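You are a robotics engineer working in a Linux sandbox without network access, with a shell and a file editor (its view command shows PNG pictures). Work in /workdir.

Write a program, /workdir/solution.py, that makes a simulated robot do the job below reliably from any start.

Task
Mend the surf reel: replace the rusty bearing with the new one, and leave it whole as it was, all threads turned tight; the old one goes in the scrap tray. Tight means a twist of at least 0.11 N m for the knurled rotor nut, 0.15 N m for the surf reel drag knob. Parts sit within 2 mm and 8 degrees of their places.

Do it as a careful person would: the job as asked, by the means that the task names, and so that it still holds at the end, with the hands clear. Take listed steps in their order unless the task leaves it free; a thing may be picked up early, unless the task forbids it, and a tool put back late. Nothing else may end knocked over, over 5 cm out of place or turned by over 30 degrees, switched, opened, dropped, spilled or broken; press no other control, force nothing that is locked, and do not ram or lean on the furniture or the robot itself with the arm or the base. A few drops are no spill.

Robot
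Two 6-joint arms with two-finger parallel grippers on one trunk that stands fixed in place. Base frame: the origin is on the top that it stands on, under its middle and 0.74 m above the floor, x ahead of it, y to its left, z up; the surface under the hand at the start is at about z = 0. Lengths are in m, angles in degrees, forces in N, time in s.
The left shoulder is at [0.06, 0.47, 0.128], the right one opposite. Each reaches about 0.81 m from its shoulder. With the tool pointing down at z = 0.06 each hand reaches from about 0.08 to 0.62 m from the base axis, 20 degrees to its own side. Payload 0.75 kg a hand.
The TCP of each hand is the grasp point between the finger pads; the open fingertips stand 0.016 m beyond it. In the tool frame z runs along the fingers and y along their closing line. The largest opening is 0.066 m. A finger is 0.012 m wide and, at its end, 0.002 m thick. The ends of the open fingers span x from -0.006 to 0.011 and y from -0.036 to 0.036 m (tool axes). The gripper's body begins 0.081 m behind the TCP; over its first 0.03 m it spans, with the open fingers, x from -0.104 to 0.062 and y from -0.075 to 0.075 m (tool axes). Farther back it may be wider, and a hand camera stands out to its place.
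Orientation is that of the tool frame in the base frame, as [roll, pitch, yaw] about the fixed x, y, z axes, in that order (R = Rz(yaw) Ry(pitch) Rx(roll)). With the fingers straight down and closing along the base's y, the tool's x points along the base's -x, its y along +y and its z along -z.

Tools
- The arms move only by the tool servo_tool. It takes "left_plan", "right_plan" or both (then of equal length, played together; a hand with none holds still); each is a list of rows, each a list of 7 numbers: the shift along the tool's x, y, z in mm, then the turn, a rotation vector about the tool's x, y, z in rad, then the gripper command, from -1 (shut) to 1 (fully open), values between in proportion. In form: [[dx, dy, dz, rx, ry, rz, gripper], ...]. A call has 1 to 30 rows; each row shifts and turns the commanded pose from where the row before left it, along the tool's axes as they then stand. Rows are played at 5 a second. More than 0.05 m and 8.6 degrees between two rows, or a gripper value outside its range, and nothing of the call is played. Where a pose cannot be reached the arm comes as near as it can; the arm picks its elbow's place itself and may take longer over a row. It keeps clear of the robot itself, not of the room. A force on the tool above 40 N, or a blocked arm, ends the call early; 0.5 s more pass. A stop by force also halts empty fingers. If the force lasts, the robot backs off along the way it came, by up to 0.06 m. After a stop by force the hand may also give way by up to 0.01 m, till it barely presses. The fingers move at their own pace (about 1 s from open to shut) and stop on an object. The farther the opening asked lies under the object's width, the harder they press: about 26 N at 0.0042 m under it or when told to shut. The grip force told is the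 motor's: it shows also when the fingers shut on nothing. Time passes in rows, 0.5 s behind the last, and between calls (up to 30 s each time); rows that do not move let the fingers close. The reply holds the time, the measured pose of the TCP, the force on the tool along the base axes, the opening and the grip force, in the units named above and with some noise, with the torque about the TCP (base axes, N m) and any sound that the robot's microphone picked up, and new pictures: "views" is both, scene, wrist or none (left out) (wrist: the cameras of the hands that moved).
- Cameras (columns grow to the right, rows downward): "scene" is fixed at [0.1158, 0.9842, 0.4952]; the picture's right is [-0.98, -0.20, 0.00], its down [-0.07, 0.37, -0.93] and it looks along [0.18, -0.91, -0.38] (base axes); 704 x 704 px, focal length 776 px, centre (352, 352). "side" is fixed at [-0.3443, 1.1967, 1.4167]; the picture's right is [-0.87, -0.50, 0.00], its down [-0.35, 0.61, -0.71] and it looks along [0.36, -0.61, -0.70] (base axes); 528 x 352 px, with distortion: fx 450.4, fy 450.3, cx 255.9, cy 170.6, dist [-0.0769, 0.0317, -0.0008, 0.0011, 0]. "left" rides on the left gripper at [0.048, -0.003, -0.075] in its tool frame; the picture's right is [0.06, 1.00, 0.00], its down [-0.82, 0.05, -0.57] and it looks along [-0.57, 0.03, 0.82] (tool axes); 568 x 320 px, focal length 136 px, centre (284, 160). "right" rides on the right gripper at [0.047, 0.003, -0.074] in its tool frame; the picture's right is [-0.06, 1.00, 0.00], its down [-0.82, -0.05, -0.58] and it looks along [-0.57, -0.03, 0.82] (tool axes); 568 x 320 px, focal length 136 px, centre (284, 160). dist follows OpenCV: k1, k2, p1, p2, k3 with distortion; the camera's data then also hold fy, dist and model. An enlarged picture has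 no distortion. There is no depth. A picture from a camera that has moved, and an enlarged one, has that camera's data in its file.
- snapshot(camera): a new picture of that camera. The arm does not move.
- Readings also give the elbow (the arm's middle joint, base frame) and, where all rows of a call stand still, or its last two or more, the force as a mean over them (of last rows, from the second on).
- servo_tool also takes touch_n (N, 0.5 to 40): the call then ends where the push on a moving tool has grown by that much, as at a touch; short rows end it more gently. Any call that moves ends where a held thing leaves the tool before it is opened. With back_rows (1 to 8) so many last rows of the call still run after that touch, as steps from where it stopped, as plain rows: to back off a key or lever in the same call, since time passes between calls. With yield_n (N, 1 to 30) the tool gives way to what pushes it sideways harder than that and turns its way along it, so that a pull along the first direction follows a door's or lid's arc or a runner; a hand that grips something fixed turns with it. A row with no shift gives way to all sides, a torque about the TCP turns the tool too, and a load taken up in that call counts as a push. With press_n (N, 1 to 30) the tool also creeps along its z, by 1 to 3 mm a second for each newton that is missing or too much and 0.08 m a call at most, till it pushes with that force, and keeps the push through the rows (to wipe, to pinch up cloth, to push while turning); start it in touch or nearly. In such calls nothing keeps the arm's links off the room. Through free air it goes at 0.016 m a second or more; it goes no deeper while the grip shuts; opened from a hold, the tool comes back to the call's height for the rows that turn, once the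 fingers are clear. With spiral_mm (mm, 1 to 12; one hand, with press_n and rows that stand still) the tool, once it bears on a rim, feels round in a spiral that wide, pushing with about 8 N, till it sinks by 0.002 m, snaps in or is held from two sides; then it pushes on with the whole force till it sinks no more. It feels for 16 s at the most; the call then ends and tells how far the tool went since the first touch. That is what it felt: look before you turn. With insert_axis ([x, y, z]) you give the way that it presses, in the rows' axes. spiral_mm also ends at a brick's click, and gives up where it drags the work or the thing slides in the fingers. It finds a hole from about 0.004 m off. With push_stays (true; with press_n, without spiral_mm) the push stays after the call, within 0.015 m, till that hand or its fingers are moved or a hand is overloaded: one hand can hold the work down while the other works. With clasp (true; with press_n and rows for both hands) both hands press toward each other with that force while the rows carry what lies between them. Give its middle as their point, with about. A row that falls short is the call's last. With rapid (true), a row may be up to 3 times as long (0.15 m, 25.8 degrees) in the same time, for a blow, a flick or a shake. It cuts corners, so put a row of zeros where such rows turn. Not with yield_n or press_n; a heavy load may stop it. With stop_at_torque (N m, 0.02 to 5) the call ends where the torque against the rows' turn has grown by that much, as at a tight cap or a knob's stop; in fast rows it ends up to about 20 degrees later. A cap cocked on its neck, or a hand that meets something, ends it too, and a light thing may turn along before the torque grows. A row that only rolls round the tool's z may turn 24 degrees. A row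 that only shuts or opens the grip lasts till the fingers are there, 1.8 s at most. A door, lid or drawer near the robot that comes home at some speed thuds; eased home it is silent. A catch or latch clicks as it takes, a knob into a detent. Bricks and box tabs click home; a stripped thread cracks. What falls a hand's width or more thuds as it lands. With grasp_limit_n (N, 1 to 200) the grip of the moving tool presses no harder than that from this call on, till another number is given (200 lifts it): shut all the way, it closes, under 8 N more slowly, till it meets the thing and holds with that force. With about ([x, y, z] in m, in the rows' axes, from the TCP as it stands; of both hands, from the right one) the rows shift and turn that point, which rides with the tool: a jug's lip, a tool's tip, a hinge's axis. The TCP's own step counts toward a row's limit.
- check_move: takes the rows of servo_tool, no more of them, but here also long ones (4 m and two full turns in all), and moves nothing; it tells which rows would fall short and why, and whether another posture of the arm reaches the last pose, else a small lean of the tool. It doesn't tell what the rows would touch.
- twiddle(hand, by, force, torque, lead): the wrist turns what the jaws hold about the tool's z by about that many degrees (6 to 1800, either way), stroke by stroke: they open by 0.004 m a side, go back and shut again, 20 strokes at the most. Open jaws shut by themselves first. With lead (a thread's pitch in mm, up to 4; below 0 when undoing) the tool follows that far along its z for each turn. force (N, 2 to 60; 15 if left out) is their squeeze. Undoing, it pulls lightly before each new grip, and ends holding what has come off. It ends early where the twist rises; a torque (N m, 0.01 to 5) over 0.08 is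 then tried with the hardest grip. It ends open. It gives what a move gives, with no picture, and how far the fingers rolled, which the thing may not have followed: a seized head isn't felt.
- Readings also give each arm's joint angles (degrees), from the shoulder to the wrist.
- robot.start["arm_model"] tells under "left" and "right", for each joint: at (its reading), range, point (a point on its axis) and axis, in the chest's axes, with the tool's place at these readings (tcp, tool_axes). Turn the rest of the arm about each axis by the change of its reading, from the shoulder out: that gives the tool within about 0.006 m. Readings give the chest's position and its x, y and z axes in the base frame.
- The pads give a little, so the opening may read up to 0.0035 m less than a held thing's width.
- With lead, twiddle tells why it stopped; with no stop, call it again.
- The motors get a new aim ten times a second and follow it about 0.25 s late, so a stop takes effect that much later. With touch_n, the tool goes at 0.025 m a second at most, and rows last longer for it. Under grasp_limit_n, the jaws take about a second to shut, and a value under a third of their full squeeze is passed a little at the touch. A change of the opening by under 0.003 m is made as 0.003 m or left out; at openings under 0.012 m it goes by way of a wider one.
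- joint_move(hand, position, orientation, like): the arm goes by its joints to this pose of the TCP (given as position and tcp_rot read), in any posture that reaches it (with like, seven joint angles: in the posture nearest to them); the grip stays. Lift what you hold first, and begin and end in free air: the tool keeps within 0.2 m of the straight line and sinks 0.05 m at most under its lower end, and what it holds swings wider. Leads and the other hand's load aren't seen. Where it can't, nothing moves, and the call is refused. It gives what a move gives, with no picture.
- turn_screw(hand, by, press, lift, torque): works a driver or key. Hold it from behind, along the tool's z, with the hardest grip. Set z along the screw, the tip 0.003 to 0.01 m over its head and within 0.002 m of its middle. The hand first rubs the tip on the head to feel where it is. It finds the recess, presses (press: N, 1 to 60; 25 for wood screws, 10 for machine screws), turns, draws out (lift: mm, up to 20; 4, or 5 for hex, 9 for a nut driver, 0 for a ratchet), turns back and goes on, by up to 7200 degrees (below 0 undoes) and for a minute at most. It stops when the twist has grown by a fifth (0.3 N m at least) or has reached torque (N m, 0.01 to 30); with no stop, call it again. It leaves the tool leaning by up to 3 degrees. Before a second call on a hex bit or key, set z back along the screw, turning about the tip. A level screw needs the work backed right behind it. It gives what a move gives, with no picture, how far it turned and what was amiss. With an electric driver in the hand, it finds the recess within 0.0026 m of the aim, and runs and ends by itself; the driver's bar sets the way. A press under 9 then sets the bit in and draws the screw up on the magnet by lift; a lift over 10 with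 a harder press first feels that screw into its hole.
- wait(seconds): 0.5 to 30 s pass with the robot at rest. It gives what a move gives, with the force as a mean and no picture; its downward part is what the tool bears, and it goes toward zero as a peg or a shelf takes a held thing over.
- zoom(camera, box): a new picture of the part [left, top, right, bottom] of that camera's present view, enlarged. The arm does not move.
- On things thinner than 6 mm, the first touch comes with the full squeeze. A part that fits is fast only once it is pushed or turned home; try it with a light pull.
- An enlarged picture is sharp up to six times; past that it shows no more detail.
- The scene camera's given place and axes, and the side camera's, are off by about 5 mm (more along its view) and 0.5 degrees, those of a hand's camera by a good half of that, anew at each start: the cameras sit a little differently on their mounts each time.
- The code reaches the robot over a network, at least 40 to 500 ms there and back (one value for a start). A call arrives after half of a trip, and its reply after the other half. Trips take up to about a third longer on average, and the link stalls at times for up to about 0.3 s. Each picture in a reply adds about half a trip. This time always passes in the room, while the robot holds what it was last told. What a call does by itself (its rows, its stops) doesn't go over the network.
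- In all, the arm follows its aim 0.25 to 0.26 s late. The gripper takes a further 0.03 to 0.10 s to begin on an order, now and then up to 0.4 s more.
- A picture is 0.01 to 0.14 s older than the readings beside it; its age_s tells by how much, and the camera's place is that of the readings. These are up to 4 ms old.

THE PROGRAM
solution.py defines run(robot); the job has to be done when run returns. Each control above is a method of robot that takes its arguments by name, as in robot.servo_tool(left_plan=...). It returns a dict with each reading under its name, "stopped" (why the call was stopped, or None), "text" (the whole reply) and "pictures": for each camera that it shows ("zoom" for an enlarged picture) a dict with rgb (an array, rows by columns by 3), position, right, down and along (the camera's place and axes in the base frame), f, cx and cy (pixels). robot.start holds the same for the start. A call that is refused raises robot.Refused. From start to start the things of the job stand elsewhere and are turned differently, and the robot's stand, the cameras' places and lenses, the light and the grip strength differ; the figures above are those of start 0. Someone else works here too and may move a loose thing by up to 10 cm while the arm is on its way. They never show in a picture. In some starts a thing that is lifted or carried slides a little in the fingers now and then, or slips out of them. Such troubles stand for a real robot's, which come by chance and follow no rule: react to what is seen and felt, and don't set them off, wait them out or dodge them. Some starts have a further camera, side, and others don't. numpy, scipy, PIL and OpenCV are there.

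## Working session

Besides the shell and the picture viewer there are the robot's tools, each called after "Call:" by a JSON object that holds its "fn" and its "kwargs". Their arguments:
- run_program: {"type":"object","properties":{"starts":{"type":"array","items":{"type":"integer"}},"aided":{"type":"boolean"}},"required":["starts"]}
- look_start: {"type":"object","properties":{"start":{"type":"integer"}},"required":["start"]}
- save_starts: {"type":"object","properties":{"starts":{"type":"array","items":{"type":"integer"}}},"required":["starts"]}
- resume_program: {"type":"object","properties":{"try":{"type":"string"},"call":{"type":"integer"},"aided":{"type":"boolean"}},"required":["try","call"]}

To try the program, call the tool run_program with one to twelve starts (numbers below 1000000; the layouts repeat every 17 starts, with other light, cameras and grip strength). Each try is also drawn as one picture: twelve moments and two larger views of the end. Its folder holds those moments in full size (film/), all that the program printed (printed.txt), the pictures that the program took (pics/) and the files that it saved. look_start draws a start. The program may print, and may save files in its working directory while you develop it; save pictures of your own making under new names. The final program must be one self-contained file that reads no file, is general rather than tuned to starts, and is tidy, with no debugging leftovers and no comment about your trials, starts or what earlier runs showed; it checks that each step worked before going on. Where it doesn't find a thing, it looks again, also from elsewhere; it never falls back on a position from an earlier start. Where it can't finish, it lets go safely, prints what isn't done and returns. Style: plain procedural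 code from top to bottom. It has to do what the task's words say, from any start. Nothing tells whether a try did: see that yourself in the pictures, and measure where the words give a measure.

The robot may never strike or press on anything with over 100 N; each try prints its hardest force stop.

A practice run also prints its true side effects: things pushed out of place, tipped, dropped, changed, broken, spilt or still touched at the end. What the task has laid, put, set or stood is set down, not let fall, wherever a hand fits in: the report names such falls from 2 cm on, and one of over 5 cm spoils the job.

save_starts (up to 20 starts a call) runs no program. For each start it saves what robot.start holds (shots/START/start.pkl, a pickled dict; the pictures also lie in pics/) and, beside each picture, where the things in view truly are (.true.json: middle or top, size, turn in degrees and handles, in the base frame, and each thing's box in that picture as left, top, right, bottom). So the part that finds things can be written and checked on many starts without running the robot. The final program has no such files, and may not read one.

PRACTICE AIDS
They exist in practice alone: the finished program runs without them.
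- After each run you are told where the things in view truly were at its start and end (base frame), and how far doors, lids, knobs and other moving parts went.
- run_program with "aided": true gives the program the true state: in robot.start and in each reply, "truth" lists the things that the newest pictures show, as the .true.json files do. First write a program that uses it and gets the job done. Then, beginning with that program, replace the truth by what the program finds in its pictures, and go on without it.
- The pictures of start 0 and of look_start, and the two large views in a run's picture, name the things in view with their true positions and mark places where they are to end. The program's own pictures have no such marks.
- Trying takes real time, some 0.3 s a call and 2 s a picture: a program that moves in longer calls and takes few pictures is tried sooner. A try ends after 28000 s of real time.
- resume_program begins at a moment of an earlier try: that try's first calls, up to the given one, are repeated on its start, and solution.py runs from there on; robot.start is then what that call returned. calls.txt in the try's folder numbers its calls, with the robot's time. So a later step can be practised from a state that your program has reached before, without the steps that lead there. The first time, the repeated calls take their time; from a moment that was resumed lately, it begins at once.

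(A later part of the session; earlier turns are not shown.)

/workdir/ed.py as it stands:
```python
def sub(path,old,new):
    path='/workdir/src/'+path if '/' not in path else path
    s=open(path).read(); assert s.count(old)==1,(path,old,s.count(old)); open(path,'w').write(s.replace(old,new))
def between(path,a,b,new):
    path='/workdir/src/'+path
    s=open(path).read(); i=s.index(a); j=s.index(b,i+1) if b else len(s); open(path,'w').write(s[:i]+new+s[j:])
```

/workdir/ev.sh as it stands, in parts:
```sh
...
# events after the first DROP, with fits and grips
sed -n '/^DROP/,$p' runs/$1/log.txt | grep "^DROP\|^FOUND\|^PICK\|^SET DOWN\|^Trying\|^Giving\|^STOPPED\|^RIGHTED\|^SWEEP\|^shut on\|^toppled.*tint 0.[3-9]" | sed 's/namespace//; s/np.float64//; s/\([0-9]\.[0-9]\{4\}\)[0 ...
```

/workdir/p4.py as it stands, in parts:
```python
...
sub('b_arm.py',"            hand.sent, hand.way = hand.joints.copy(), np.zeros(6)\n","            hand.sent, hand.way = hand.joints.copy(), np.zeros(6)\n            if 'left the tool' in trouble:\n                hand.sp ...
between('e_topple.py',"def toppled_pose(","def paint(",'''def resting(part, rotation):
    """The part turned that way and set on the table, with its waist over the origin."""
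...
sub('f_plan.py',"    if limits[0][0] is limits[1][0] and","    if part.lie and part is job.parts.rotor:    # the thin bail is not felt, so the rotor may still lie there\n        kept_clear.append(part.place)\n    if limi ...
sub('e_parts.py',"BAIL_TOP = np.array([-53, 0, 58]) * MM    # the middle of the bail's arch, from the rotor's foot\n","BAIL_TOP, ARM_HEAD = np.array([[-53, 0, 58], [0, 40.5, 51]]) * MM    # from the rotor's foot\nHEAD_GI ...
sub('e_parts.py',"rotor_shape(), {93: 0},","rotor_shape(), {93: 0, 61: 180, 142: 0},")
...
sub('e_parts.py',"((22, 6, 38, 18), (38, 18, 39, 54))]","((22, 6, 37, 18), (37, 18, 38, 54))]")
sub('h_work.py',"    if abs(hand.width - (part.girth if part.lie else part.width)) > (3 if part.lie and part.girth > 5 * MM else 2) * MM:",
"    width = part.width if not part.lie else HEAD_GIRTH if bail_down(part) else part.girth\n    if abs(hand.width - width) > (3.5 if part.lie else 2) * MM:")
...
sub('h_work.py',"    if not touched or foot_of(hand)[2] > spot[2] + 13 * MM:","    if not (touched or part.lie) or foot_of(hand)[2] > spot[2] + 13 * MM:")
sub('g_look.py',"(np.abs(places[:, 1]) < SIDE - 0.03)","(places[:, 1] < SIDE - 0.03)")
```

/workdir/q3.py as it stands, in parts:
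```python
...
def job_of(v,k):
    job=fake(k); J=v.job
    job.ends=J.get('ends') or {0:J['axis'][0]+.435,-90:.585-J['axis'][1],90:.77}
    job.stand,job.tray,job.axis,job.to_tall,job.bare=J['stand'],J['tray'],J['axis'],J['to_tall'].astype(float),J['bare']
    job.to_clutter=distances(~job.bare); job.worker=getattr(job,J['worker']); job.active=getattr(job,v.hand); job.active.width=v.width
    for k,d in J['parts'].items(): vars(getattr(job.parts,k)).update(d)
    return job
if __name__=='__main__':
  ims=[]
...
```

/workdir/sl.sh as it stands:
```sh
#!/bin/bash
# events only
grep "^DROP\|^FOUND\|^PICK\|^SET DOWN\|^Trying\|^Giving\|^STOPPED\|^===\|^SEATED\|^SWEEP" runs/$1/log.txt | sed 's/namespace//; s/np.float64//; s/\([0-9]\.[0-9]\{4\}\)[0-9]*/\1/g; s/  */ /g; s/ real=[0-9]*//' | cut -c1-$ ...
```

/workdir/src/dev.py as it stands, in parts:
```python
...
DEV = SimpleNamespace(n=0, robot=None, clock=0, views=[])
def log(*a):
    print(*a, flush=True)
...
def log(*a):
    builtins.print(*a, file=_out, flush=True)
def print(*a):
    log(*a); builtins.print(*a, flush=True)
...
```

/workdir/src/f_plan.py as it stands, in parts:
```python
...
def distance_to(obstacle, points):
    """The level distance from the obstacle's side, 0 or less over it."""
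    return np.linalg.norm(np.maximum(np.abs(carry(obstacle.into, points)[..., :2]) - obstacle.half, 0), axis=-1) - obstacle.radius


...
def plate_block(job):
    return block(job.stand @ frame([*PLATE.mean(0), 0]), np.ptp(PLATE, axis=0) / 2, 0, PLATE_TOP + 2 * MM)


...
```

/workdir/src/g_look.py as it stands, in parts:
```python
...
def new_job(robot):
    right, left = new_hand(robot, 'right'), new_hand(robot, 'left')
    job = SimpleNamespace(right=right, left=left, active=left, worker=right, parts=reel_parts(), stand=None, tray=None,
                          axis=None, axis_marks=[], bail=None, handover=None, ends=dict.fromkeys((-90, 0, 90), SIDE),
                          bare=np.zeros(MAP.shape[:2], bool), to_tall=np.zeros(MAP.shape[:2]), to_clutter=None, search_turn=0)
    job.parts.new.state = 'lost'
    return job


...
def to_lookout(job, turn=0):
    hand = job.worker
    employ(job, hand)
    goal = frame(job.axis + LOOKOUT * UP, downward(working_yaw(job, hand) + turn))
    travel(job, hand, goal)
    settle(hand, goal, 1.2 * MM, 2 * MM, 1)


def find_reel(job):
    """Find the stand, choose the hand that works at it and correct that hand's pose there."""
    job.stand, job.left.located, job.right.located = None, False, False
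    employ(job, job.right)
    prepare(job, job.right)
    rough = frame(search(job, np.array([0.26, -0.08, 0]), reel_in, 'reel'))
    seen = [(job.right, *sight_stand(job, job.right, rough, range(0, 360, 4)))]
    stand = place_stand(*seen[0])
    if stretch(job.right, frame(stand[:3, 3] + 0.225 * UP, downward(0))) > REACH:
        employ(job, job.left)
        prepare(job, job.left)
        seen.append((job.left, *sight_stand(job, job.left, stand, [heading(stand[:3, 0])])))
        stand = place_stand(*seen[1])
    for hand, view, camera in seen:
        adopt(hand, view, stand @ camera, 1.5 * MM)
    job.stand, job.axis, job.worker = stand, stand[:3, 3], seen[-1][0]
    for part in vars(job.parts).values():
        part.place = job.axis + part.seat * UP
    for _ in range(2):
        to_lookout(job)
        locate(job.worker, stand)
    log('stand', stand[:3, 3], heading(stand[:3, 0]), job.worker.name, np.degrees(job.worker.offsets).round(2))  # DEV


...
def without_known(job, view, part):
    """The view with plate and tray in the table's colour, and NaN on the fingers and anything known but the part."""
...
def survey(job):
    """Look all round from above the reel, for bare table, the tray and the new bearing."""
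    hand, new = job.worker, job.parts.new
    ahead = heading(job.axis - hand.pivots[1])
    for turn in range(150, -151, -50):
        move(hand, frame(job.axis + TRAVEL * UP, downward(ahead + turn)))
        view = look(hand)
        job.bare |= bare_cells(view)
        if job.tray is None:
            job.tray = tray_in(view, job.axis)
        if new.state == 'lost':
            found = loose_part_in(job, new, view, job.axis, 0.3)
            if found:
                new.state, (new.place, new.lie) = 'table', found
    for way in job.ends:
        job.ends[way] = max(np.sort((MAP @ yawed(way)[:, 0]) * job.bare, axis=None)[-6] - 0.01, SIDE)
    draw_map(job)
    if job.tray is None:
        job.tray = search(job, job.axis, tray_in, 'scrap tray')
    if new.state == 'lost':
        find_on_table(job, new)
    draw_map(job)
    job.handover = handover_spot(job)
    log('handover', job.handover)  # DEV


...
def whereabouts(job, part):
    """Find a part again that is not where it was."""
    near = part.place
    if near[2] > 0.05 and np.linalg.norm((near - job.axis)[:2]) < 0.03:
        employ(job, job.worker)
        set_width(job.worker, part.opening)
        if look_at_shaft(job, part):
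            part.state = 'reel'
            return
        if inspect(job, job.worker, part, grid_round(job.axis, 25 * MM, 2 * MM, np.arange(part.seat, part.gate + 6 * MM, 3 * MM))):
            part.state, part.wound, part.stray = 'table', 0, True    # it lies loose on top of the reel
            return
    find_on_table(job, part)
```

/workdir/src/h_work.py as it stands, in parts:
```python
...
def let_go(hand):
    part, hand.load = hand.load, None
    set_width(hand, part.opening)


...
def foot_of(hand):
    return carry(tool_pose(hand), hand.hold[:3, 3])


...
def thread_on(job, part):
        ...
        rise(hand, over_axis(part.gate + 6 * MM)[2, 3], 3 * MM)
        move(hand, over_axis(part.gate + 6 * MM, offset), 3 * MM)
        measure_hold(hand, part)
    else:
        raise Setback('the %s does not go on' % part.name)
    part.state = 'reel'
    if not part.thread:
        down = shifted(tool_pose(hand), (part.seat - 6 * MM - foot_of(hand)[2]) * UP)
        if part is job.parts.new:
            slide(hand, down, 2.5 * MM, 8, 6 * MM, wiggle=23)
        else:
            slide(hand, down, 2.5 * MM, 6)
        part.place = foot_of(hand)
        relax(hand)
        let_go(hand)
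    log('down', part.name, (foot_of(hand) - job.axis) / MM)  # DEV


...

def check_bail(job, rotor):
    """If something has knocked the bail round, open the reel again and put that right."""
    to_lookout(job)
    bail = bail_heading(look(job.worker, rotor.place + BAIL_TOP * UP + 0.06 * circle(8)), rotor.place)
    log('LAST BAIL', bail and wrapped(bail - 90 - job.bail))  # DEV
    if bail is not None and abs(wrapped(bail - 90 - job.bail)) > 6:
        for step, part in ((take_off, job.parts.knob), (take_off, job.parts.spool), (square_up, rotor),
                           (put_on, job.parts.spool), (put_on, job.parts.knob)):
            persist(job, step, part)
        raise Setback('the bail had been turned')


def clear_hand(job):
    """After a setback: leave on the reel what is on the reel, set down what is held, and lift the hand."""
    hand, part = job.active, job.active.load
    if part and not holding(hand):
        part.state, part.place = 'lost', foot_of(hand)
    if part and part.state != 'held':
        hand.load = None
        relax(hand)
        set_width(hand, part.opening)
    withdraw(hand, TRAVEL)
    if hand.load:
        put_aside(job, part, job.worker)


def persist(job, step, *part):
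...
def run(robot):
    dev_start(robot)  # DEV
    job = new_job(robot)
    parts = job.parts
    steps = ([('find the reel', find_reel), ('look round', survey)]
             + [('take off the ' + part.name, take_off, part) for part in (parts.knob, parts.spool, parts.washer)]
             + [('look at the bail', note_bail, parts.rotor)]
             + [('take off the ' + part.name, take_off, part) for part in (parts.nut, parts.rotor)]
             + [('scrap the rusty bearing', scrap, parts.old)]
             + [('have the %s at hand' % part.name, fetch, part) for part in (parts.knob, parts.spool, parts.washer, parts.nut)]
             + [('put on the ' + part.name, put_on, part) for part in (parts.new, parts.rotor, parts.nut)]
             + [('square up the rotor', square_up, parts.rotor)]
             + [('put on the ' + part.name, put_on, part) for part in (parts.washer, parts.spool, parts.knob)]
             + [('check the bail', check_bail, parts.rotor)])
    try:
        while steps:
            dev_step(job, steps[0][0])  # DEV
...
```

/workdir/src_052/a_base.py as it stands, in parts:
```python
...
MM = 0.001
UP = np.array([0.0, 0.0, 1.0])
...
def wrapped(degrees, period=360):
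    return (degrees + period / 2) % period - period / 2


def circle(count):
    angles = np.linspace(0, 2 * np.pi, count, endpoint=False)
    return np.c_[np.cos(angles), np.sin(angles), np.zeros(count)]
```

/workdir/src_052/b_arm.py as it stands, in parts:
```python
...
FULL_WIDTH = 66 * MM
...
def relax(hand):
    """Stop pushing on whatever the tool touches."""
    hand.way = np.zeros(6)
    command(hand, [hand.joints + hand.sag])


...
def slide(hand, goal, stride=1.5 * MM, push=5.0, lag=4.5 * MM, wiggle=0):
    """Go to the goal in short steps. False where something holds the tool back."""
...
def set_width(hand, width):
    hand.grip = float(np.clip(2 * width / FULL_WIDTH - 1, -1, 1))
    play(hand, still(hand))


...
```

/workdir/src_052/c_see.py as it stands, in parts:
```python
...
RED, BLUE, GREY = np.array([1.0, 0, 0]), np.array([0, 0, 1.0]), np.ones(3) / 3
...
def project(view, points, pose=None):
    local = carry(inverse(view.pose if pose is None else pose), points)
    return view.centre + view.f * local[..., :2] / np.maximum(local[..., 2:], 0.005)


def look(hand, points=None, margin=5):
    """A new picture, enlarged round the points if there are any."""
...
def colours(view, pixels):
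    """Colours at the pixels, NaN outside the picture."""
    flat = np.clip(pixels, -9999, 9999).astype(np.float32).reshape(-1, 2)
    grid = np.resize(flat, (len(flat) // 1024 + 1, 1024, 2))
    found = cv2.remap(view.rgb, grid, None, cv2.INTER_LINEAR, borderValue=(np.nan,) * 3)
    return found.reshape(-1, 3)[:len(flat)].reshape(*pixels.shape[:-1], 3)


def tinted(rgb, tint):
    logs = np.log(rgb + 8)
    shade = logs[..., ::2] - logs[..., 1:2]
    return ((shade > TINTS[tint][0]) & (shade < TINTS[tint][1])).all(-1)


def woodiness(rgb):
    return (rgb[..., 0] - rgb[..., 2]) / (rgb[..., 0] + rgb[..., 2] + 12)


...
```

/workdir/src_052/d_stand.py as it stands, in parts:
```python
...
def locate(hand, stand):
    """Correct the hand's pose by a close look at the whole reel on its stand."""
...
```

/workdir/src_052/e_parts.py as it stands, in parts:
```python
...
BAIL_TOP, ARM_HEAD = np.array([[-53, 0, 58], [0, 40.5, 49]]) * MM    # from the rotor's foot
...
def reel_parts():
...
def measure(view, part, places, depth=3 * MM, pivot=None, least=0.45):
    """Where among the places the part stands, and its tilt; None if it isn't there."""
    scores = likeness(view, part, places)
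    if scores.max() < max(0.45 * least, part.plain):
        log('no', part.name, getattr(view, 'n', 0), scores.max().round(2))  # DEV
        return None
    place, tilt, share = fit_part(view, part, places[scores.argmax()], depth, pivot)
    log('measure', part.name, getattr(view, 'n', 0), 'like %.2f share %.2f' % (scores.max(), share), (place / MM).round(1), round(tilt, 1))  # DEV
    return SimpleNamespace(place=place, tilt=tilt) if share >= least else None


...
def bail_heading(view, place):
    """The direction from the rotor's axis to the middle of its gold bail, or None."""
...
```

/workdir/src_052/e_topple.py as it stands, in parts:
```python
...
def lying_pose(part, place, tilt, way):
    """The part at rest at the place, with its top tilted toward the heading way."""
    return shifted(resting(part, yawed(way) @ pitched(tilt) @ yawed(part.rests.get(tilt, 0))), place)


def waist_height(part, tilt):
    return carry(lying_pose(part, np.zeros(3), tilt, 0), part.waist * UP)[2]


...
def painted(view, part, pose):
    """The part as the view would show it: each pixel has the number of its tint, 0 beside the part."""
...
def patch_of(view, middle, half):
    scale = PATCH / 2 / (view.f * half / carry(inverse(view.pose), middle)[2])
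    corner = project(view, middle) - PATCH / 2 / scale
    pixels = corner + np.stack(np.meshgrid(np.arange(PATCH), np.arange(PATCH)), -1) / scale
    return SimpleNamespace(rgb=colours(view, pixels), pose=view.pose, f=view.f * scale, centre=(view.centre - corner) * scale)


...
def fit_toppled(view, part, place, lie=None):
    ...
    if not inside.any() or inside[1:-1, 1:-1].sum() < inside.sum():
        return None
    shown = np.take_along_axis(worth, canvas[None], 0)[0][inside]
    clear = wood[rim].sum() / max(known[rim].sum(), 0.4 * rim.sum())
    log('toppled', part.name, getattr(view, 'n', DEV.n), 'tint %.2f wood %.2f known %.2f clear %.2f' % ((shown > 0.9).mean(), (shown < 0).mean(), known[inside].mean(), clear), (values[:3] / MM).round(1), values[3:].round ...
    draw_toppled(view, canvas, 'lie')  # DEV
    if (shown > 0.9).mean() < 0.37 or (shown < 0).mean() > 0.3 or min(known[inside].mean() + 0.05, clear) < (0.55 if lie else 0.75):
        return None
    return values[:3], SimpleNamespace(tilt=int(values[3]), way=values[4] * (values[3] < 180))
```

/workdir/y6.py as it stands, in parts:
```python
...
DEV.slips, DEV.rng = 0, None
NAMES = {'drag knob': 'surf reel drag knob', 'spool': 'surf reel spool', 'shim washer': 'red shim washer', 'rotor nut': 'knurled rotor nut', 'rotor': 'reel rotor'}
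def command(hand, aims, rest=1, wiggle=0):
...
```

View /workdir/m.png

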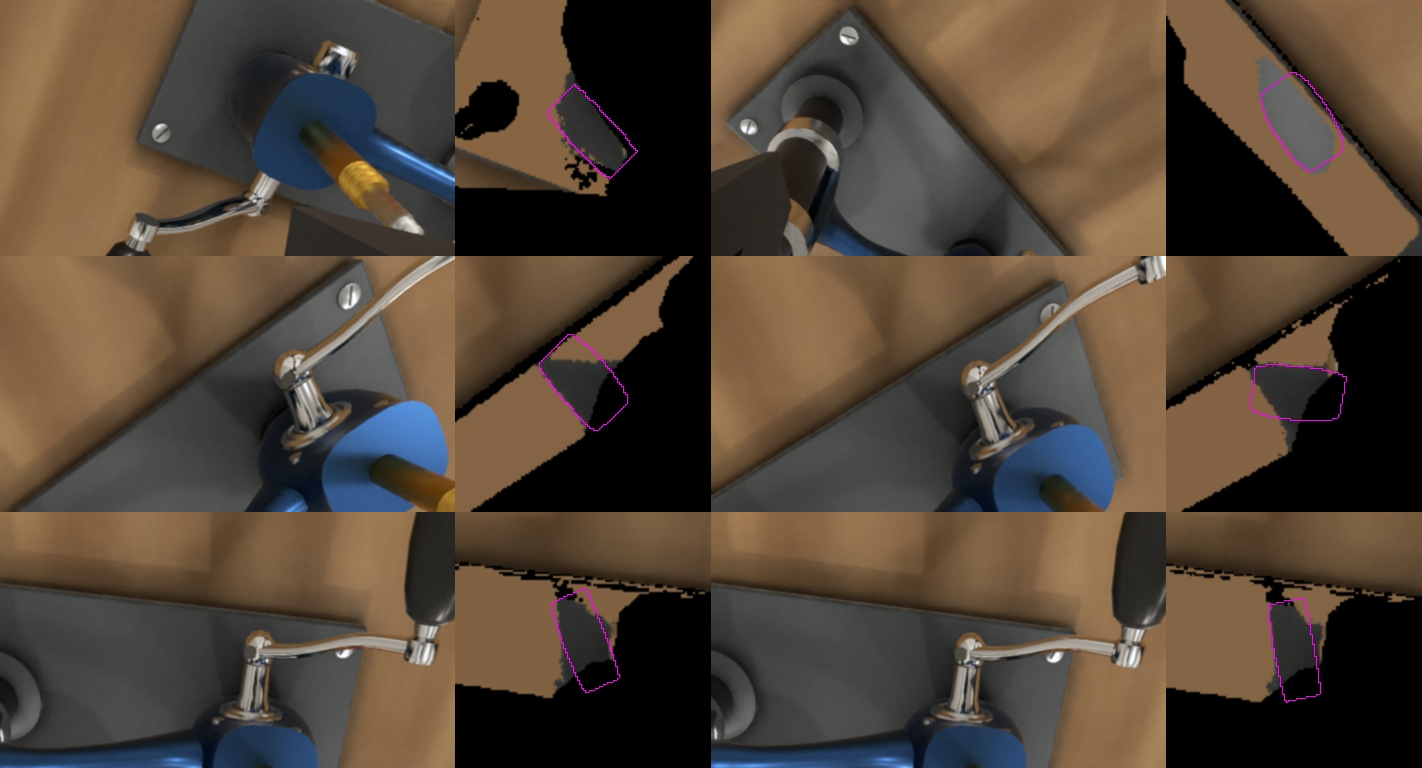

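```bash
cd /workdir && cat > q7.py <<'E'
exec(open('q3.py').read().split("if __name__")[0])
import re,collections
from multiprocessing import Pool
K={'drag knob':'knob','spool':'spool','shim washer':'washer','rotor nut':'nut','rotor':'rotor','rusty bearing':'old','new bearing':'new'}
def one(d):
    L=open(d+'/log.txt').read().split('\n'); out=[]
    for a,b in zip(L,L[1:]):
        m=re.match(r'toppled ([a-z ]+?) (\d+) tint (\S+) wood (\S+) known (\S+) clear (\S+) \[(.*?)\] \[(.*?)\]',a)
        if not m or not b.startswith('FOUND'): continue
        v=V(d[5:],int(m[2]))
        if not hasattr(v,'job') or 'bare' not in v.job: continue
        job=job_of(v,int(d.split('start')[1])%17); part=getattr(job.parts,K[m[1]])
        p=np.array(m[7].split(),float)*MM; t,w=map(float,m[8].split())
        u=without_known(job,v,part); size=min(part.radius,.04)
        u=patch_of(u,p+waist_height(part,min(part.rests))*UP,2.2*size+8*MM)
        ins=painted(u,part,lying_pose(part,p,int(t),w))>0
        ins&=np.isfinite(u.rgb[...,0])&~tinted(u.rgb,'wood')
        out.append((m[1],round(float(np.log(u.rgb[ins]@GREY+8).std()),2),d[5:].replace('_start','/'),m[2],bool(distance_to(plate_block(job),p)<.01)))
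    return out
with Pool(8) as P: R=sum(P.map(one,sorted(glob.glob('runs/05[1-3]_*')+glob.glob('runs/04[5-7]_*'))),[])
for name in K:
    r=sorted(x[1:] for x in R if x[0]==name); print(name,len(r),[x[0] for x in r]); print('    ',r[:9])
E
python3 q7.py 2>&1 | cut -c1-520
```

```text
numpy/_core/_methods.py:222: RuntimeWarning: Degrees of freedom <= 0 for slice
  ret = _var(a, axis=axis, dtype=dtype, out=out, ddof=ddof,
numpy/_core/_methods.py:180: RuntimeWarning: invalid value encountered in divide
  arrmean = um.true_divide(arrmean, div, out=arrmean,
numpy/_core/_methods.py:214: RuntimeWarning: invalid value encountered in scalar divide
  ret = ret.dtype.type(ret / rcount)
numpy/_core/_methods.py:222: RuntimeWarning: Degrees of freedom <= 0 for slice
  ret = _var(a, axis=axis, dtype=dtype, out=out, ddof=ddof,
numpy/_core/_methods.py:180: RuntimeWarning: invalid value encountered in divide
  arrmean = um.true_divide(arrmean, div, out=arrmean,
numpy/_core/_methods.py:214: RuntimeWarning: invalid value encountered in scalar divide
  ret = ret.dtype.type(ret / rcount)
drag knob 7 [0.29, 0.32, 0.37, 0.41, 0.43, 0.48, nan]
     [(0.29, '051/201', '112', False), (0.32, '052/210', '470', False), (0.37, '051/201', '115', False), (0.41, '052/210', '476', False), (0.43, '051/210', '21', False), (0.48, '051/209', '62', False), (nan, '052/210', '250', False)]
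spool 18 [0.18, 0.18, 0.21, 0.21, 0.27, 0.3, 0.31, 0.34, 0.34, 0.37, 0.37, 0.38, 0.39, 0.42, 0.43, 0.45, 0.54, 0.56]
     [(0.18, '052/210', '383', False), (0.18, '052/215', '94', False), (0.21, '051/201', '92', False), (0.21, '052/210', '253', False), (0.27, '052/210', '380', False), (0.3, '052/215', '34', False), (0.31, '052/212', '242', False), (0.34, '052/212', '290', False), (0.34, '052/214', '82', False)]
shim washer 8 [0.06, nan, 0.15, 0.25, 0.29, 0.29, 0.43, 0.46]
     [(0.06, '051/206', '78', False), (nan, '051/206', '201', False), (0.15, '051/206', '315', False), (0.25, '052/220', '745', False), (0.29, '052/213', '66', False), (0.29, '052/220', '633', False), (0.43, '052/220', '731', False), (0.46, '052/220', '846', False)]
rotor nut 1 [0.29]
     [(0.29, '051/201', '67', False)]
rotor 75 [0.3, 0.35, 0.36, 0.36, 0.37, 0.38, 0.38, 0.38, 0.39, 0.39, 0.39, 0.4, 0.41, 0.42, 0.42, 0.42, 0.42, 0.43, 0.43, 0.43, 0.43, 0.44, 0.45, 0.45, 0.45, 0.45, 0.45, 0.45, 0.45, 0.45, 0.45, 0.46, 0.46, 0.46, 0.46, 0.46, 0.46, 0.46, 0.46, 0.46, 0.46, 0.46, 0.46, 0.46, 0.46, 0.46, 0.46, 0.47, 0.47, 0.47, 0.47, 0.47, 0.47, 0.47, 0.48, 0.48, 0.48, 0.48, 0.48, 0.48, 0.48, 0.48, 0.48, 0.49, 0.49, 0.49, 0.51, 0.52, 0.52, 0.52, 0.53, 0.54, 0.56, 0.56, 0.59]
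     [(0.3, '046/2', '39', False), (0.35, '053/221', '43', False), (0.36, '045/12', '73', False), (0.36, '046/2', '630', False), (0.37, '046/3', '27', False), (0.38, '045/12', '90', False), (0.38, '052/218', '29', False), (0.38, '053/221', '68', False), (0.39, '045/12', '64', False)]
rusty bearing 7 [0.17, 0.18, 0.18, 0.19, 0.2, 0.36, 0.42]
     [(0.17, '053/224', '235', False), (0.18, '053/224', '340', False), (0.18, '053/224', '375', False), (0.19, '053/224', '201', False), (0.2, '053/219', '98', False), (0.36, '053/222', '63', False), (0.42, '051/200', '84', False)]
new bearing 10 [0.06, 0.07, 0.07, 0.08, 0.08, 0.08, 0.13, 0.15, 0.35, 0.6]
     [(0.06, '053/224', '763', True), (0.07, '053/223', '121', True), (0.07, '053/223', '99', True), (0.08, '053/223', '101', True), (0.08, '053/223', '119', True), (0.08, '053/223', '86', True), (0.13, '053/223', '135', True), (0.15, '053/223', '115', True), (0.35, '052/217', '129', False)]
```

```bash
cd /workdir && ./sl.sh 053_start224 135 | tail -n +12 | head -64
```

```text
=== take off the rotor t=424 view=24
SET DOWN rotor right [ 0.41 -0.36 0. ]
=== scrap the rusty bearing t=469 view=28
DROP rusty bearing [248. -27. 247.] ([0.703, 0.79, -0.735], 0)
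Trying again: the rusty bearing slipped out
FOUND rusty bearing [0.3445 0.0548 0. ] (tilt=90, way=(0.0))
PICK rusty bearing left [0.3445 0.0548 0. ] 0 [-34. 0.] 0.0095 (tilt=90, way=(0.0))
Trying again: the rusty bearing is not where it was
FOUND rusty bearing [0.3471 0.0983 0.0009] (tilt=90, way=(7.5))
PICK rusty bearing left [0.3471 0.0983 0.0009] 8 [-33. -4.] 0.0126 (tilt=90, way=(7.5))
Trying again: the rusty bearing is not where it was
FOUND rusty bearing [0.3633 0.0587 0.0007] (tilt=90, way=(15.0))
PICK rusty bearing left [0.3633 0.0587 0.0007] 15 [-28. -24.] 0.0241 (tilt=90, way=(15.0))
Trying again: the rusty bearing is not where it was
FOUND rusty bearing [ 0.3486 0.0891 -0.0014] (tilt=90, way=(7.5))
PICK rusty bearing left [ 0.3486 0.0891 -0.0014] -172 [-42. -6.] 0.0133 (tilt=90, way=(7.5))
Trying again: the rusty bearing is not where it was
FOUND rusty bearing [ 0.357 -0.1852 0. ] None
PICK rusty bearing right [ 0.357 -0.1852 0. ] 30 [0. 0.] 0.0025 None
DROP rusty bearing [240. -10. 243.] None
Trying again: the rusty bearing slipped out
FOUND rusty bearing [ 0.2348 -0.0264 -0.0001] None
PICK rusty bearing left [ 0.2348 -0.0264 -0.0001] -195 [0. 0.] 0.0084 None
SET DOWN rusty bearing left [0.2908 0.0984 0.004 ]
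=== have the drag knob at hand t=2088 view=699
=== have the spool at hand t=2088 view=699
=== have the shim washer at hand t=2088 view=699
=== have the rotor nut at hand t=2088 view=699
=== put on the new bearing t=2088 view=699
PICK new bearing right [ 0.3659 -0.1785 -0.0012] -75 [0. 0.] 0.0161 None
Trying again: the new bearing is not where it was
FOUND new bearing [0.275 0.109 0.0042] None
PICK new bearing right [0.275 0.109 0.0042] -225 [-20. 20.] 0.0037 None
PICK new bearing left [0.2834 0.1097 0.0083] -75 [0. 0.] 0.0044 None
SET DOWN new bearing left [ 0.19 -0.04 0. ]
PICK new bearing right [ 0.1922 -0.0423 0.0022] -240 [0. 0.] 0.0226 None
DROP new bearing [278. -76. 246.] ([0.209, -0.031, 0.012], 90)
Trying again: the new bearing slipped out
FOUND new bearing [ 0.212 -0.043 0. ] (tilt=90, way=(-33.75))
PICK new bearing right [ 0.212 -0.043 0. ] -214 [0. 0.] 0.0092 (tilt=90, way=(-33.75))
SET DOWN new bearing right [ 0.48 -0.28 0. ]
FOUND new bearing [ 0.484 -0.268 0.0005] None
PICK new bearing right [ 0.484 -0.268 0.0005] 75 [0. 0.] 0.0215 None
DROP new bearing [ 319. -111. 250.] ([0.503, -0.171, 0.005], 0)
Trying again: the new bearing slipped out
FOUND new bearing [ 0.3092 -0.117 0.0071] (tilt=90, way=(58.05))
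PICK spool right [ 0.1917 -0.2005 -0.0019] 45 [0. 0.] 0.0196 None
SET DOWN spool right [ 0.17 -0.2 0. ]
STOPPED t 2453.4 p [ 170.3 -198.3 248.9] tilt [0.3 0.4] yaw 60.0 F [0.9, 2.0, 0.5] T [-0.02, -0.03, 0.0] w 0.0245 0.0 stopped in row 4 
Trying again: stopped in row 4 (right hand): the held thing left the tool; the commanded pose is now the measured one
FOUND spool [ 0.072 -0.1416 0.0004] (tilt=180, way=(0.0))
PICK spool right [ 0.072 -0.1416 0.0004] 40 [-26. -22.] 0.0258 (tilt=180, way=(0.0))
SET DOWN spool right [ 0.27 -0.4 0. ]
FOUND spool [ 0.2593 -0.4047 -0.0025] (tilt=92, way=(288.75))
Trying again: the hands have no room for the new bearing
FOUND new bearing [ 0.5148 -0.1769 0.0001] None
PICK new bearing right [ 0.5148 -0.1769 0.0001] 90 [0. 0.] 0.0309 None
SEATED new bearing [-0.6466 0.8338 79.8722] 81.9561 None 0
=== put on the rotor t=2672 view=788
PICK rotor right [ 0.4092 -0.3591 -0.0036] 90 [0. 0.] 0.0461 None
SEATED rotor [ 0.1614 -0.1983 82.0286] 82.0690 -266.0 0
=== put on the rotor nut t=2741 view=793
PICK rotor nut right [ 0.1911 -0.2807 -0.0027] 90 [0. 0.] 0.0226 None
SEATED rotor nut [ -0.1025 0.2008 124.308 ] 124.3010 None 2182.7362
```

```bash
cd /workdir && ./sl.sh 053_start210 135 | grep -A3 "DROP spool"; grep "spool" runs/053_start210/log.txt | grep "^toppled\|^measure" | awk '/\[ *-[0-9]/' | cut -c1-120 | head -20;  ./sl.sh 053_start222 135 | grep -A12 "DROP rusty"
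```

```text
DROP spool [ 218. -161. 247.] ([-0.039, -0.352, 0.029], 92)
Trying again: the spool slipped out
=== take off the shim washer t=1050 view=354
SET DOWN shim washer right [ 0.16 -0.18 0. ]
toppled spool 67 tint 0.72 wood 0.00 known 0.99 clear 0.25 [ -80.9 -216.9    2.3] [ 92. 197.]
toppled spool 112 tint 0.72 wood 0.00 known 1.00 clear 0.24 [ -81.1 -251.     2.3] [ 92. 195.]
toppled spool 113 tint 0.72 wood 0.00 known 1.00 clear 0.23 [ -82.3 -249.4    1.9] [ 92. 195.]
toppled spool 122 tint 0.72 wood 0.00 known 1.00 clear 0.26 [ -82.  -100.8    2.6] [ 92. 202.]
toppled spool 163 tint 0.67 wood 0.06 known 0.98 clear 0.34 [ -49.  -357.7    1.7] [ 92. 142.]
toppled spool 164 tint 0.78 wood 0.00 known 1.00 clear 0.25 [ -79.7 -281.1    1.3] [ 92. 178.]
toppled spool 165 tint 0.80 wood 0.00 known 0.99 clear 0.00 [-135.  -446.2    0. ] [ 92. 188.]
toppled spool 194 tint 0.75 wood 0.00 known 0.96 clear 0.19 [-83.  108.1   2.8] [180.   6.]
toppled spool 199 tint 0.70 wood 0.00 known 1.00 clear 0.24 [-77.2 199.3   3.1] [ 92. 180.]
toppled spool 200 tint 0.70 wood 0.00 known 1.00 clear 0.24 [-78.5 199.8   1.1] [ 92. 180.]
toppled spool 202 tint 0.70 wood 0.00 known 0.99 clear 0.26 [-77.1 199.9   3.2] [ 92. 180.]
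toppled spool 313 tint 0.75 wood 0.00 known 1.00 clear 0.24 [-81.9 257.5   1.4] [ 92. 201.]
toppled spool 431 tint 0.72 wood 0.00 known 1.00 clear 0.23 [ -81.5 -217.9    2.3] [ 92. 199.]
toppled spool 433 tint 0.73 wood 0.00 known 1.00 clear 0.23 [ -81.1 -218.     3. ] [ 92. 199.]
toppled spool 481 tint 0.72 wood 0.00 known 1.00 clear 0.24 [ -81.5 -252.6    1.5] [ 92. 195.]
toppled spool 482 tint 0.72 wood 0.00 known 0.99 clear 0.24 [ -82.8 -251.9    0.7] [ 92. 195.]
toppled spool 491 tint 0.73 wood 0.00 known 1.00 clear 0.27 [-81.  -99.4   3.4] [ 92. 202.]
toppled spool 531 tint 0.78 wood 0.00 known 0.98 clear 0.01 [-100.6 -397.5    2.2] [ 92. 188.]
toppled spool 532 tint 0.67 wood 0.06 known 0.99 clear 0.35 [ -50.8 -357.1    0. ] [ 92. 139.]
toppled spool 533 tint 0.78 wood 0.01 known 1.00 clear 0.25 [ -78.2 -280.1    1.6] [ 92. 172.]
DROP rusty bearing [290. 3. 102.] ([0.318, 0.044, 0.016], 90)
Trying again: the rusty bearing slipped out
FOUND rusty bearing [0.3195 0.0437 0.0035] (tilt=90, way=(41.25))
=== have the drag knob at hand t=612 view=66
=== have the spool at hand t=612 view=66
=== have the shim washer at hand t=612 view=66
=== have the rotor nut at hand t=612 view=66
=== put on the new bearing t=612 view=66
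PICK new bearing right [ 0.487 -0.166 -0.0009] -30 [-13. 7.] 0.0200 None
SET DOWN new bearing right [ 0.3 -0.09 0. ]
PICK new bearing right [ 0.3014 -0.0882 0.0016] -240 [0. 0.] 0.0130 None
DROP new bearing [ 290. -180. 245.] ([0.193, 0.045, 0.005], 0)
Trying again: the new bearing slipped out
```

```bash
cd /workdir && grep "^down" runs/053_start221/log.txt; echo; for n in rotor spool "new bearing" "shim washer"; do echo "$n: $(cat runs/04[89]_*/log.txt runs/05[0-3]_*/log.txt | grep "^down $n \[" | sed 's/.* \([0-9.]*\) *\]/\1/' | sort -n | awk '{a[NR]=$1} END{print NR, a[1], a[int(NR/2)], a[NR-3], a[NR-2], a[NR-1], a[NR]}')"; done; grep -h "DROP rusty" -A4 runs/053_start22[357]/log.txt | grep "^DROP"; grep "DROP spool\|DROP rotor \[" runs/05[1-3]_*/log.txt | cut -c6-120
```

```text
down new bearing [ 0.6681 -0.276  82.8174]
down rotor [ 0.813   1.0718 83.0536]
down rotor nut [ -0.3733   1.3931 131.5708]
down shim washer [ -0.0216  -0.8816 156.6427]
down spool [ -0.8881  -0.5316 117.8968]
down drag knob [ -0.4687   0.9979 165.0118]
down spool [  0.6838   0.5923 118.105 ]
down drag knob [ -0.4267   0.994  164.9862]

rotor: 43  83.2253 105.1205 105.5239 108.1249 125.7089
spool: 43  118.3086 126.1699 131.5925 138.8152 139.5312
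new bearing: 45  82.1659 83.6936 83.7593 84.0827 103.5858
shim washer: 43  139.5707 157.8942 158.0801 164.8973 164.9865
DROP rusty bearing [240. 233. 102.] ([0.241, 0.229, 0.009], 0)
DROP rusty bearing [256. -43. 244.] ([0.25, 0.047, 0.005], 0)
DROP rusty bearing [242. -13. 243.] ([0.277, -0.001, 0.005], 0)
051_start200/log.txt:DROP rotor [ 458. -299.   62.] ([0.499, -0.304, 0.033], 3)
051_start200/log.txt:DROP spool [ 218. -228.  125.] ([0.223, -0.243, 0.024], 0)
051_start201/log.txt:DROP spool [ 378. -177.  136.] ([0.464, -0.132, 0.024], 0)
051_start208/log.txt:DROP rotor [ 371. -384.  247.] ([0.491, -0.636, 0.038], 93)
051_start210/log.txt:DROP spool [ 237. -237.  250.] ([0.422, -0.597, 0.024], 0)
051_start210/log.txt:DROP rotor [ 248. -340.  248.] ([0.454, -0.257, 0.038], 93)
051_start211/log.txt:DROP spool [223. 177. 341.] ([0.261, -0.04, 0.037], 133)
051_start211/log.txt:DROP rotor [289.  16. 342.] ([0.484, -0.163, 0.038], 93)
052_start206/log.txt:DROP spool [248.  27. 334.] ([0.566, -0.563, 0.029], 92)
052_start210/log.txt:DROP spool [ 326. -145.  249.] None
052_start210/log.txt:DROP rotor [ 251. -348.  249.] ([0.418, -0.359, 0.038], 93)
052_start212/log.txt:DROP spool [ 319. -132.  245.] ([0.246, -0.57, 0.03], 92)
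052_start212/log.txt:DROP rotor [ 431. -220.  204.] ([0.41, -0.229, 0.032], 0)
052_start213/log.txt:DROP spool [190. 158. 245.] None
052_start213/log.txt:DROP spool [148. 217. 122.] ([0.146, 0.22, 0.024], 0)
052_start214/log.txt:DROP spool [ 379. -159.  247.] ([0.166, -0.368, 0.024], 180)
052_start218/log.txt:DROP rotor [ 400. -332.  340.] ([0.478, -0.243, 0.037], 93)
052_start220/log.txt:DROP rotor [ 366. -260.  127.] ([0.442, -0.274, 0.038], 93)
053_start210/log.txt:DROP spool [ 218. -161.  247.] ([-0.039, -0.352, 0.029], 92)
053_start218/log.txt:DROP rotor [ 492. -343.  124.] ([0.586, -0.298, 0.038], 93)
053_start219/log.txt:DROP rotor [ 494. -353.  130.] ([0.484, -0.356, 0.032], 0)
053_start221/log.txt:DROP spool [247.  20. 340.] ([0.323, -0.11, 0.024], 180)
053_start221/log.txt:DROP rotor [287. 348. 147.] ([0.367, 0.34, 0.038], 93)
053_start221/log.txt:DROP rotor [256. 353. 224.] ([0.097, 0.258, 0.022], 61)
053_start225/log.txt:DROP spool [ 167. -210.  249.] ([0.176, -0.138, 0.024], 0)
053_start226/log.txt:DROP spool [240.  21. 321.] ([0.24, 0.02, 0.142], 1)
```

```bash
cd /workdir && for n in rotor spool "shim washer"; do echo "$n: $(cat runs/04[89]_*/log.txt runs/05[0-3]_*/log.txt | grep "^down $n \[" | sed 's/.* \([0-9]*\)\.[0-9]* *\]/\1/' | sort -n | tr '\n' ' ')"; done; for p in "rotor \[.* 1[0-2][0-9]\." "spool \[.* 1[23][0-9]\." "shim washer \[.* 1[56][0-9]\."; do grep -h -B5 "^down $p" runs/048_*/log.txt runs/053_*/log.txt | grep -v "^--" | head -18 | cut -c1-100; echo; done
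```

```text
rotor: 81 81 82 82 82 82 82 82 82 82 82 82 82 82 83 83 83 83 83 83 83 83 83 83 83 83 83 83 83 83 83 83 83 83 83 83 83 84 85 105 105 108 125 
spool: 115 116 116 116 117 117 117 117 118 118 118 118 118 118 118 118 118 118 118 118 118 118 118 118 118 118 118 118 118 118 118 118 119 119 119 119 120 120 121 126 131 138 139 
shim washer: 133 135 136 136 136 136 137 137 137 137 137 137 137 137 137 137 137 138 139 139 139 141 143 151 154 156 156 157 157 157 157 157 157 157 157 157 157 157 157 157 158 164 164 
gate rotor [  0.1031   0.2537 119.7256]
   slide z 158.1 behind -0.0 force -0.4 [-0.2  0.1] [-0.8  1. ]
   slide z 156.1 behind 2.8 force 0.6 [-0.1  0.3] [-0.7  0.8]
   slide z 152.0 behind 3.6 force 0.3 [-0.1  0.3] [-0.7  0.8]
   slide z 148.9 behind 5.3 force 1.1 [-0.   0.1] [-0.7  0.7]
down rotor [  0.579    1.1082 105.1205]
gate rotor [ -0.2518   0.6168 123.4332]
   slide z 159.6 behind 0.8 force 0.8 [-0.1  0.2] [-0.6  1.1]
   slide z 156.1 behind 2.3 force 0.7 [-0.1  0.3] [-0.7  1.1]
   slide z 152.5 behind 3.7 force 0.7 [-0.3  0.2] [-0.7  1.1]
   slide z 148.7 behind 4.9 force 0.6 [0.3 0.2] [-0.6  1. ]
down rotor [  0.696    1.4999 108.1249]
gate rotor [ -1.1583   0.4759 119.2424]
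   slide z 159.4 behind 3.7 force 1.4 [ 0.3 -0.2] [-0.5  1.2]
   slide z 153.2 behind 2.3 force 1.0 [-0.1  0.1] [-0.5  1.2]
   slide z 149.6 behind 3.5 force 1.7 [0.2 0.3] [-0.5  1.1]
   slide z 145.9 behind 4.6 force 1.3 [-0.2 -0. ] [-0.5  1.2]
down rotor [ -1.9772   0.7844 105.5239]

   slide z 194.2 behind 0.6 force -0.5 [-0.2 -1.6] [-0.3 -0.7]
   slide z 190.6 behind -0.7 force -0.0 [-0.2 -1.5] [-0.2 -1.2]
   slide z 187.8 behind -2.3 force -1.3 [ 0.1 -1.4] [-0.3 -1.6]
gate spool [  0.4722  -1.2634 134.3676]
   slide z 188.4 behind 5.2 force 1.0 [-0.  0.] [-0.3 -1.6]
down spool [ -0.1808  -2.272  131.5925]
   slide z 182.1 behind 1.4 force 1.2 [ 0.2 -1.1] [-0.5  1.1]
   slide z 177.6 behind 1.6 force 1.0 [-0.  -1.2] [-0.5  1. ]
   slide z 173.6 behind 2.4 force 1.2 [ 0.1 -1.2] [-0.5  1. ]
   slide z 170.8 behind 4.4 force 0.1 [ 0.1 -1.1] [-0.4  0.9]
   slide z 170.9 behind 6.9 force 0.6 [ 0.1 -1.1] [-0.4  0.9]
down spool [ -0.2844  -0.0476 120.3073]
   slide z 195.9 behind 0.8 force -0.8 [-1.   1.1] [-0.3  0.6]
   slide z 194.9 behind 2.0 force 0.3 [-1.3  0.4] [-0.3  0.7]
   slide z 192.6 behind 2.0 force -0.0 [-1.4  0.1] [-0.5  1. ]
gate spool [ -1.3012  -0.248  138.7297]
   slide z 192.6 behind 4.9 force 0.2 [ 0.1 -0.1] [-0.5  0.9]
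down spool [ -1.3027  -0.3346 138.8152]

   slide z 180.4 behind -0.1 force -0.8 [ 0.5 -0.9] [-0. -1.]
   slide z 178.3 behind -0.1 force -1.6 [ 0.8 -0.6] [-0.  -1.2]
   slide z 177.5 behind 0.2 force -1.9 [0.6 0.5] [-0.2 -1.1]
gate shim washer [  0.9457   0.9605 160.6014]
   slide z 177.8 behind 5.2 force 0.8 [-0.  0.] [-0.2 -1.1]
down shim washer [  0.821    1.2262 164.9865]
   slide z 182.9 behind 1.9 force -0.4 [0.4 0.8] [-0.1 -1. ]
   slide z 181.3 behind 2.6 force 2.1 [0.4 0.9] [-0.1 -1.2]
   slide z 181.3 behind 3.8 force 3.8 [0.4 0.9] [-0.1 -1.2]
gate shim washer [  0.8765   1.5472 164.2655]
   slide z 181.1 behind 4.6 force 10.8 [-0.2 -0. ] [-0.2 -0.9]
down shim washer [  0.3232   1.7519 164.8973]
   slide z 180.9 behind 1.2 force -0.5 [-0.7  0.7] [-0.3  0.7]
   slide z 177.7 behind 0.4 force -1.0 [-0.5  0.2] [-0.5  1.2]
gate shim washer [ -0.141   -0.557  160.6983]
   slide z 176.4 behind 3.6 force 1.2 [ 0.3 -0.3] [-0.4  1. ]
   slide z 174.7 behind 6.8 force 5.2 [0.2 0. ] [-0.3  0.7]
down shim washer [ -0.1299  -0.207  157.7871]
```

```bash
cd /workdir && cat > e.py <<'E'
from ed import *
sub('g_look.py',"np.linalg.norm((near - job.axis)[:2]) < 0.03:","np.linalg.norm((near - job.axis)[:2]) < 0.09:")
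sub('e_topple.py',"""    return values[:3], SimpleNamespace(tilt""","""    if {tint for _, tint in part.shape} == {'grey'} and np.log(view.rgb[inside & known & ~wood] @ GREY + 8).std() < 0.2:
        return None    # an even patch of grey is a shadow on the plate
    return values[:3], SimpleNamespace(tilt""")
sub('h_work.py',"""        if part is job.parts.new:
            slide(hand, down, 2.5 * MM, 8, 6 * MM, wiggle=23)
        else:
            slide(hand, down, 2.5 * MM, 6)
        part.place = foot_of(hand)
        relax(hand)
        let_go(hand)
""","""        for wiggle in (23, 23) if part is job.parts.new else (0, 0, 10, 10):
            slide(hand, down, 2.5 * MM, 8 if part is job.parts.new else 6, 6 * MM, wiggle)
            part.place = foot_of(hand)
            relax(hand)
            log('lowered', part.name, wiggle, part.place[2] / MM)  # DEV
            if part.place[2] < part.seat + 4 * MM:
                break
        let_go(hand)
""")
between('h_work.py','def check_bail','def clear_hand','''def check_bail(job, rotor):
    """If a falling part has knocked the bail round, open the reel again and put that right."""
    first, last = job.bail_at_first, glimpse_bail(job)
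    log('LAST BAIL', first, last, job.bail + 90)  # DEV
    if job.fallen and first is not None and last is not None and abs(wrapped(last - first)) > 6.5:
        for step, part in ((take_off, job.parts.knob), (take_off, job.parts.spool), (note_bail, rotor)):
            persist(job, step, part)
        job.bail -= last - first
        for step, part in ((square_up, rotor), (put_on, job.parts.spool), (put_on, job.parts.knob)):
            persist(job, step, part)


''')
sub('g_look.py',"""def find_reel(job):""",'''def glimpse_bail(job):
    """The bail's heading as it shows past the spool, or None."""
    foot = job.axis + job.parts.rotor.seat * UP
    to_lookout(job)
    set_width(job.worker, FULL_WIDTH)
    return bail_heading(look(job.worker, foot + BAIL_TOP * UP + 0.06 * circle(8)), foot)


def find_reel(job):''')
sub('g_look.py',"""        locate(job.worker, stand)
""","""        locate(job.worker, stand)
    job.bail_at_first = glimpse_bail(job)
""")
sub('g_look.py',"bail=None, handover","bail=None, bail_at_first=None, fallen=False, handover")
sub('g_look.py',"""    near = part.place
""","""    near, job.fallen = part.place, job.fallen or near_reel(job, part.place)
""") if False else None
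sub('g_look.py',"""    if near[2] > 0.05 and np.linalg.norm((near - job.axis)[:2]) < 0.09:
""","""    job.fallen |= near[2] > 0.1
    if near[2] > 0.05 and np.linalg.norm((near - job.axis)[:2]) < 0.09:
""")
E
python3 e.py; grep -n "FOUND rusty bearing \[ 0.357" -B4 runs/053_start224/log.txt | cut -c1-140
cat > q7.py <<'E'
exec(open('q3.py').read().split("if __name__")[0])
import re
from multiprocessing import Pool
def one(d):
    out=[]
    for a in open(d+'/log.txt'):
        m=re.match(r'measure (rusty|new) bearing (\d+) like (\S+) share (\S+) \[(.*?)\]',a)
        if not m or float(m[4])<.6: continue
        v=V(d[5:],int(m[2])); p=np.array(m[5].split(),float)*MM
        if p[2]>.02: continue
        rgb=colours(v,project(v,p+8.9*MM*circle(16)+8.7*MM*UP)); l=np.log(rgb+8)
        rim=np.log(colours(v,project(v,p+11.2*MM*circle(16)+8.7*MM*UP))+8)
        out.append((m[1],round(float(np.nanmedian(l[:,2]-l[:,0])),2),round(float(np.nanmedian(rim[:,2]-rim[:,0])),2),d[5:],m[2]))
    return out
with Pool(8) as P: R=sum(P.map(one,sorted(glob.glob('runs/05[1-3]_*')+glob.glob('runs/048_*'))),[])
for n in ('rusty','new'):
    r=sorted(x[1:] for x in R if x[0]==n); print(n,len(r),r[:4],r[len(r)//2],r[-8:])
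E
python3 q7.py
```

```text
1280-toppled rusty bearing 594 tint 0.00 wood 0.01 known 0.24 clear 1.00 [ 254.6 -259.7    2.4] [ 90. 107.]
1281-no rusty bearing 595 0.21
1282-toppled rusty bearing 595 tint 0.00 wood 0.02 known 0.18 clear 1.00 [ 354.8 -176.6   -0. ] [90. 15.]
1283-measure rusty bearing 596 like 0.28 share 0.88 [ 357.  -185.2    0. ] 0.0
1284:FOUND rusty bearing [ 0.357  -0.1852  0.    ] None
rusty 120 [(-0.3, -0.84, '052_start219', '91'), (-0.29, -0.98, '051_start201', '37'), (-0.29, -0.98, '051_start201', '39'), (-0.29, -0.97, '051_start210', '321')] (-0.24, -0.96, '052_start219', '100') [(-0.18, -0.9, '048_start101', '29'), (-0.17, -0.91, '052_start220', '410'), (-0.15, -0.9, '051_start207', '35'), (0.26, 0.01, '053_start224', '695'), (0.5, 0.03, '053_start224', '596'), (0.97, -0.02, '053_start224', '696'), (1.13, -0.06, '053_start224', '597'), (1.18, -0.09, '053_start224', '698')]
new 175 [(0.51, 0.05, '053_start228', '9'), (0.68, 0.03, '053_start221', '55'), (0.68, 0.07, '053_start224', '781'), (0.68, 0.08, '053_start224', '757')] (1.1, -0.07, '053_start227', '44') [(1.19, -0.06, '051_start206', '47'), (1.19, -0.03, '052_start214', '13'), (1.19, -0.02, '051_start201', '13'), (1.2, -0.06, '051_start206', '16'), (1.2, -0.06, '052_start212', '268'), (1.2, -0.05, '052_start214', '98'), (1.21, -0.06, '053_start228', '49'), (1.21, -0.05, '048_start110', '43')]
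```

```bash
cd /workdir && cat > q7.py <<'E'
exec(open('q3.py').read().split("if __name__")[0])
import re
from multiprocessing import Pool
K={'drag knob':'knob','spool':'spool','shim washer':'washer','rotor nut':'nut','rotor':'rotor','rusty bearing':'old'}
PARTS=reel_parts()
def one(d):
    out=[]
    for a in open(d+'/log.txt'):
        m=re.match(r'measure ([a-z ]+?) (\d+) like (\S+) share (\S+) \[(.*?)\]',a)
        if not m or m[1] not in K or float(m[4])<.3: continue
        part=getattr(PARTS,K[m[1]]); v=V(d[5:],int(m[2])); p=np.array(m[5].split(),float)*MM
        rgb=colours(v,project(v,p+part.face[0]*circle(16)+part.face[1]*UP))
        out.append((m[1],round(float(np.nanmedian(woodiness(rgb))),2),d[5:].replace('_start','/'),m[2],m[4]))
    return out
with Pool(8) as P: R=sum(P.map(one,sorted(glob.glob('runs/05[23]_*')+glob.glob('runs/048_*'))),[])
for n in K:
    r=sorted(x[1:] for x in R if x[0]==n and x[1]==x[1]); print(n,len(r),r[:7],r[len(r)//2][0])
E
python3 q7.py 2>/dev/null
```

```text
drag knob 273 [(-0.08, '052/219', '55', '0.31'), (-0.01, '052/219', '59', '0.31'), (-0.01, '053/219', '237', '0.31'), (0.0, '048/100', '21', '0.54'), (0.0, '048/100', '22', '0.69'), (0.0, '048/100', '72', '0.65'), (-0.0, '048/101', '14', '0.58')] 0.02
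spool 197 [(0.01, '053/219', '132', '0.66'), (0.01, '053/219', '133', '0.68'), (0.01, '053/219', '134', '0.64'), (0.01, '053/219', '135', '0.66'), (0.01, '053/219', '78', '0.68'), (0.02, '048/101', '16', '0.88'), (0.02, '048/101', '57', '0.90')] 0.04
shim washer 221 [(0.27, '048/100', '67', '0.53'), (0.28, '053/218', '70', '0.59'), (0.28, '053/219', '130', '0.53'), (0.29, '052/218', '68', '0.62'), (0.29, '052/219', '133', '0.61'), (0.29, '052/220', '869', '0.67'), (0.29, '053/218', '71', '0.55')] 0.39
rotor nut 226 [(0.36, '052/208', '255', '0.33'), (0.44, '052/208', '236', '0.42'), (0.45, '052/208', '230', '0.42'), (0.49, '052/210', '264', '0.88'), (0.5, '048/106', '24', '0.85'), (0.5, '052/208', '24', '0.88'), (0.5, '052/210', '298', '0.88')] 0.53
rotor 309 [(-0.01, '048/101', '24', '0.83'), (-0.01, '048/101', '46', '0.85'), (-0.01, '052/220', '623', '0.98'), (-0.0, '048/100', '31', '0.96'), (-0.0, '048/100', '33', '0.90'), (-0.0, '048/100', '51', '0.90'), (-0.0, '048/100', '53', '0.79')] 0.01
rusty bearing 135 [(-0.54, '053/224', '698', '0.89'), (-0.52, '053/224', '597', '0.79'), (-0.46, '053/224', '696', '0.84'), (-0.25, '053/224', '596', '0.88'), (-0.13, '053/224', '695', '0.86'), (0.09, '048/101', '28', '0.71'), (0.09, '048/101', '29', '0.86')] 0.13
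```

```bash
cd /workdir && cat > e.py <<'E'
from ed import *
sub('e_parts.py',"""    return SimpleNamespace(place=place, tilt=tilt) if share >= least else None
""","""    face = colours(view, project(view, place + part.face[0] * circle(16) + part.face[1] * UP))
    mistaken = part.tint != 'blue' and np.median(np.nan_to_num(woodiness(face))) < -0.1    # the new bearing for the rusty one
    return SimpleNamespace(place=place, tilt=tilt) if share >= least and not mistaken else None
""")
E
python3 e.py; cat > y7.py <<'E'
_check_bail = check_bail
def check_bail(job, rotor):
    if not hasattr(DEV, 'forced') and int(abs(job.worker.robot.start['pictures']['scene']['position'][0]) * 1e6) % 2:
        job.bail_at_first += 14; job.fallen = True; log('DROP (forced bail)')
    DEV.forced = True
    _check_bail(job, rotor)
E
./mk.sh y7.py
```

```text
(no output)
```

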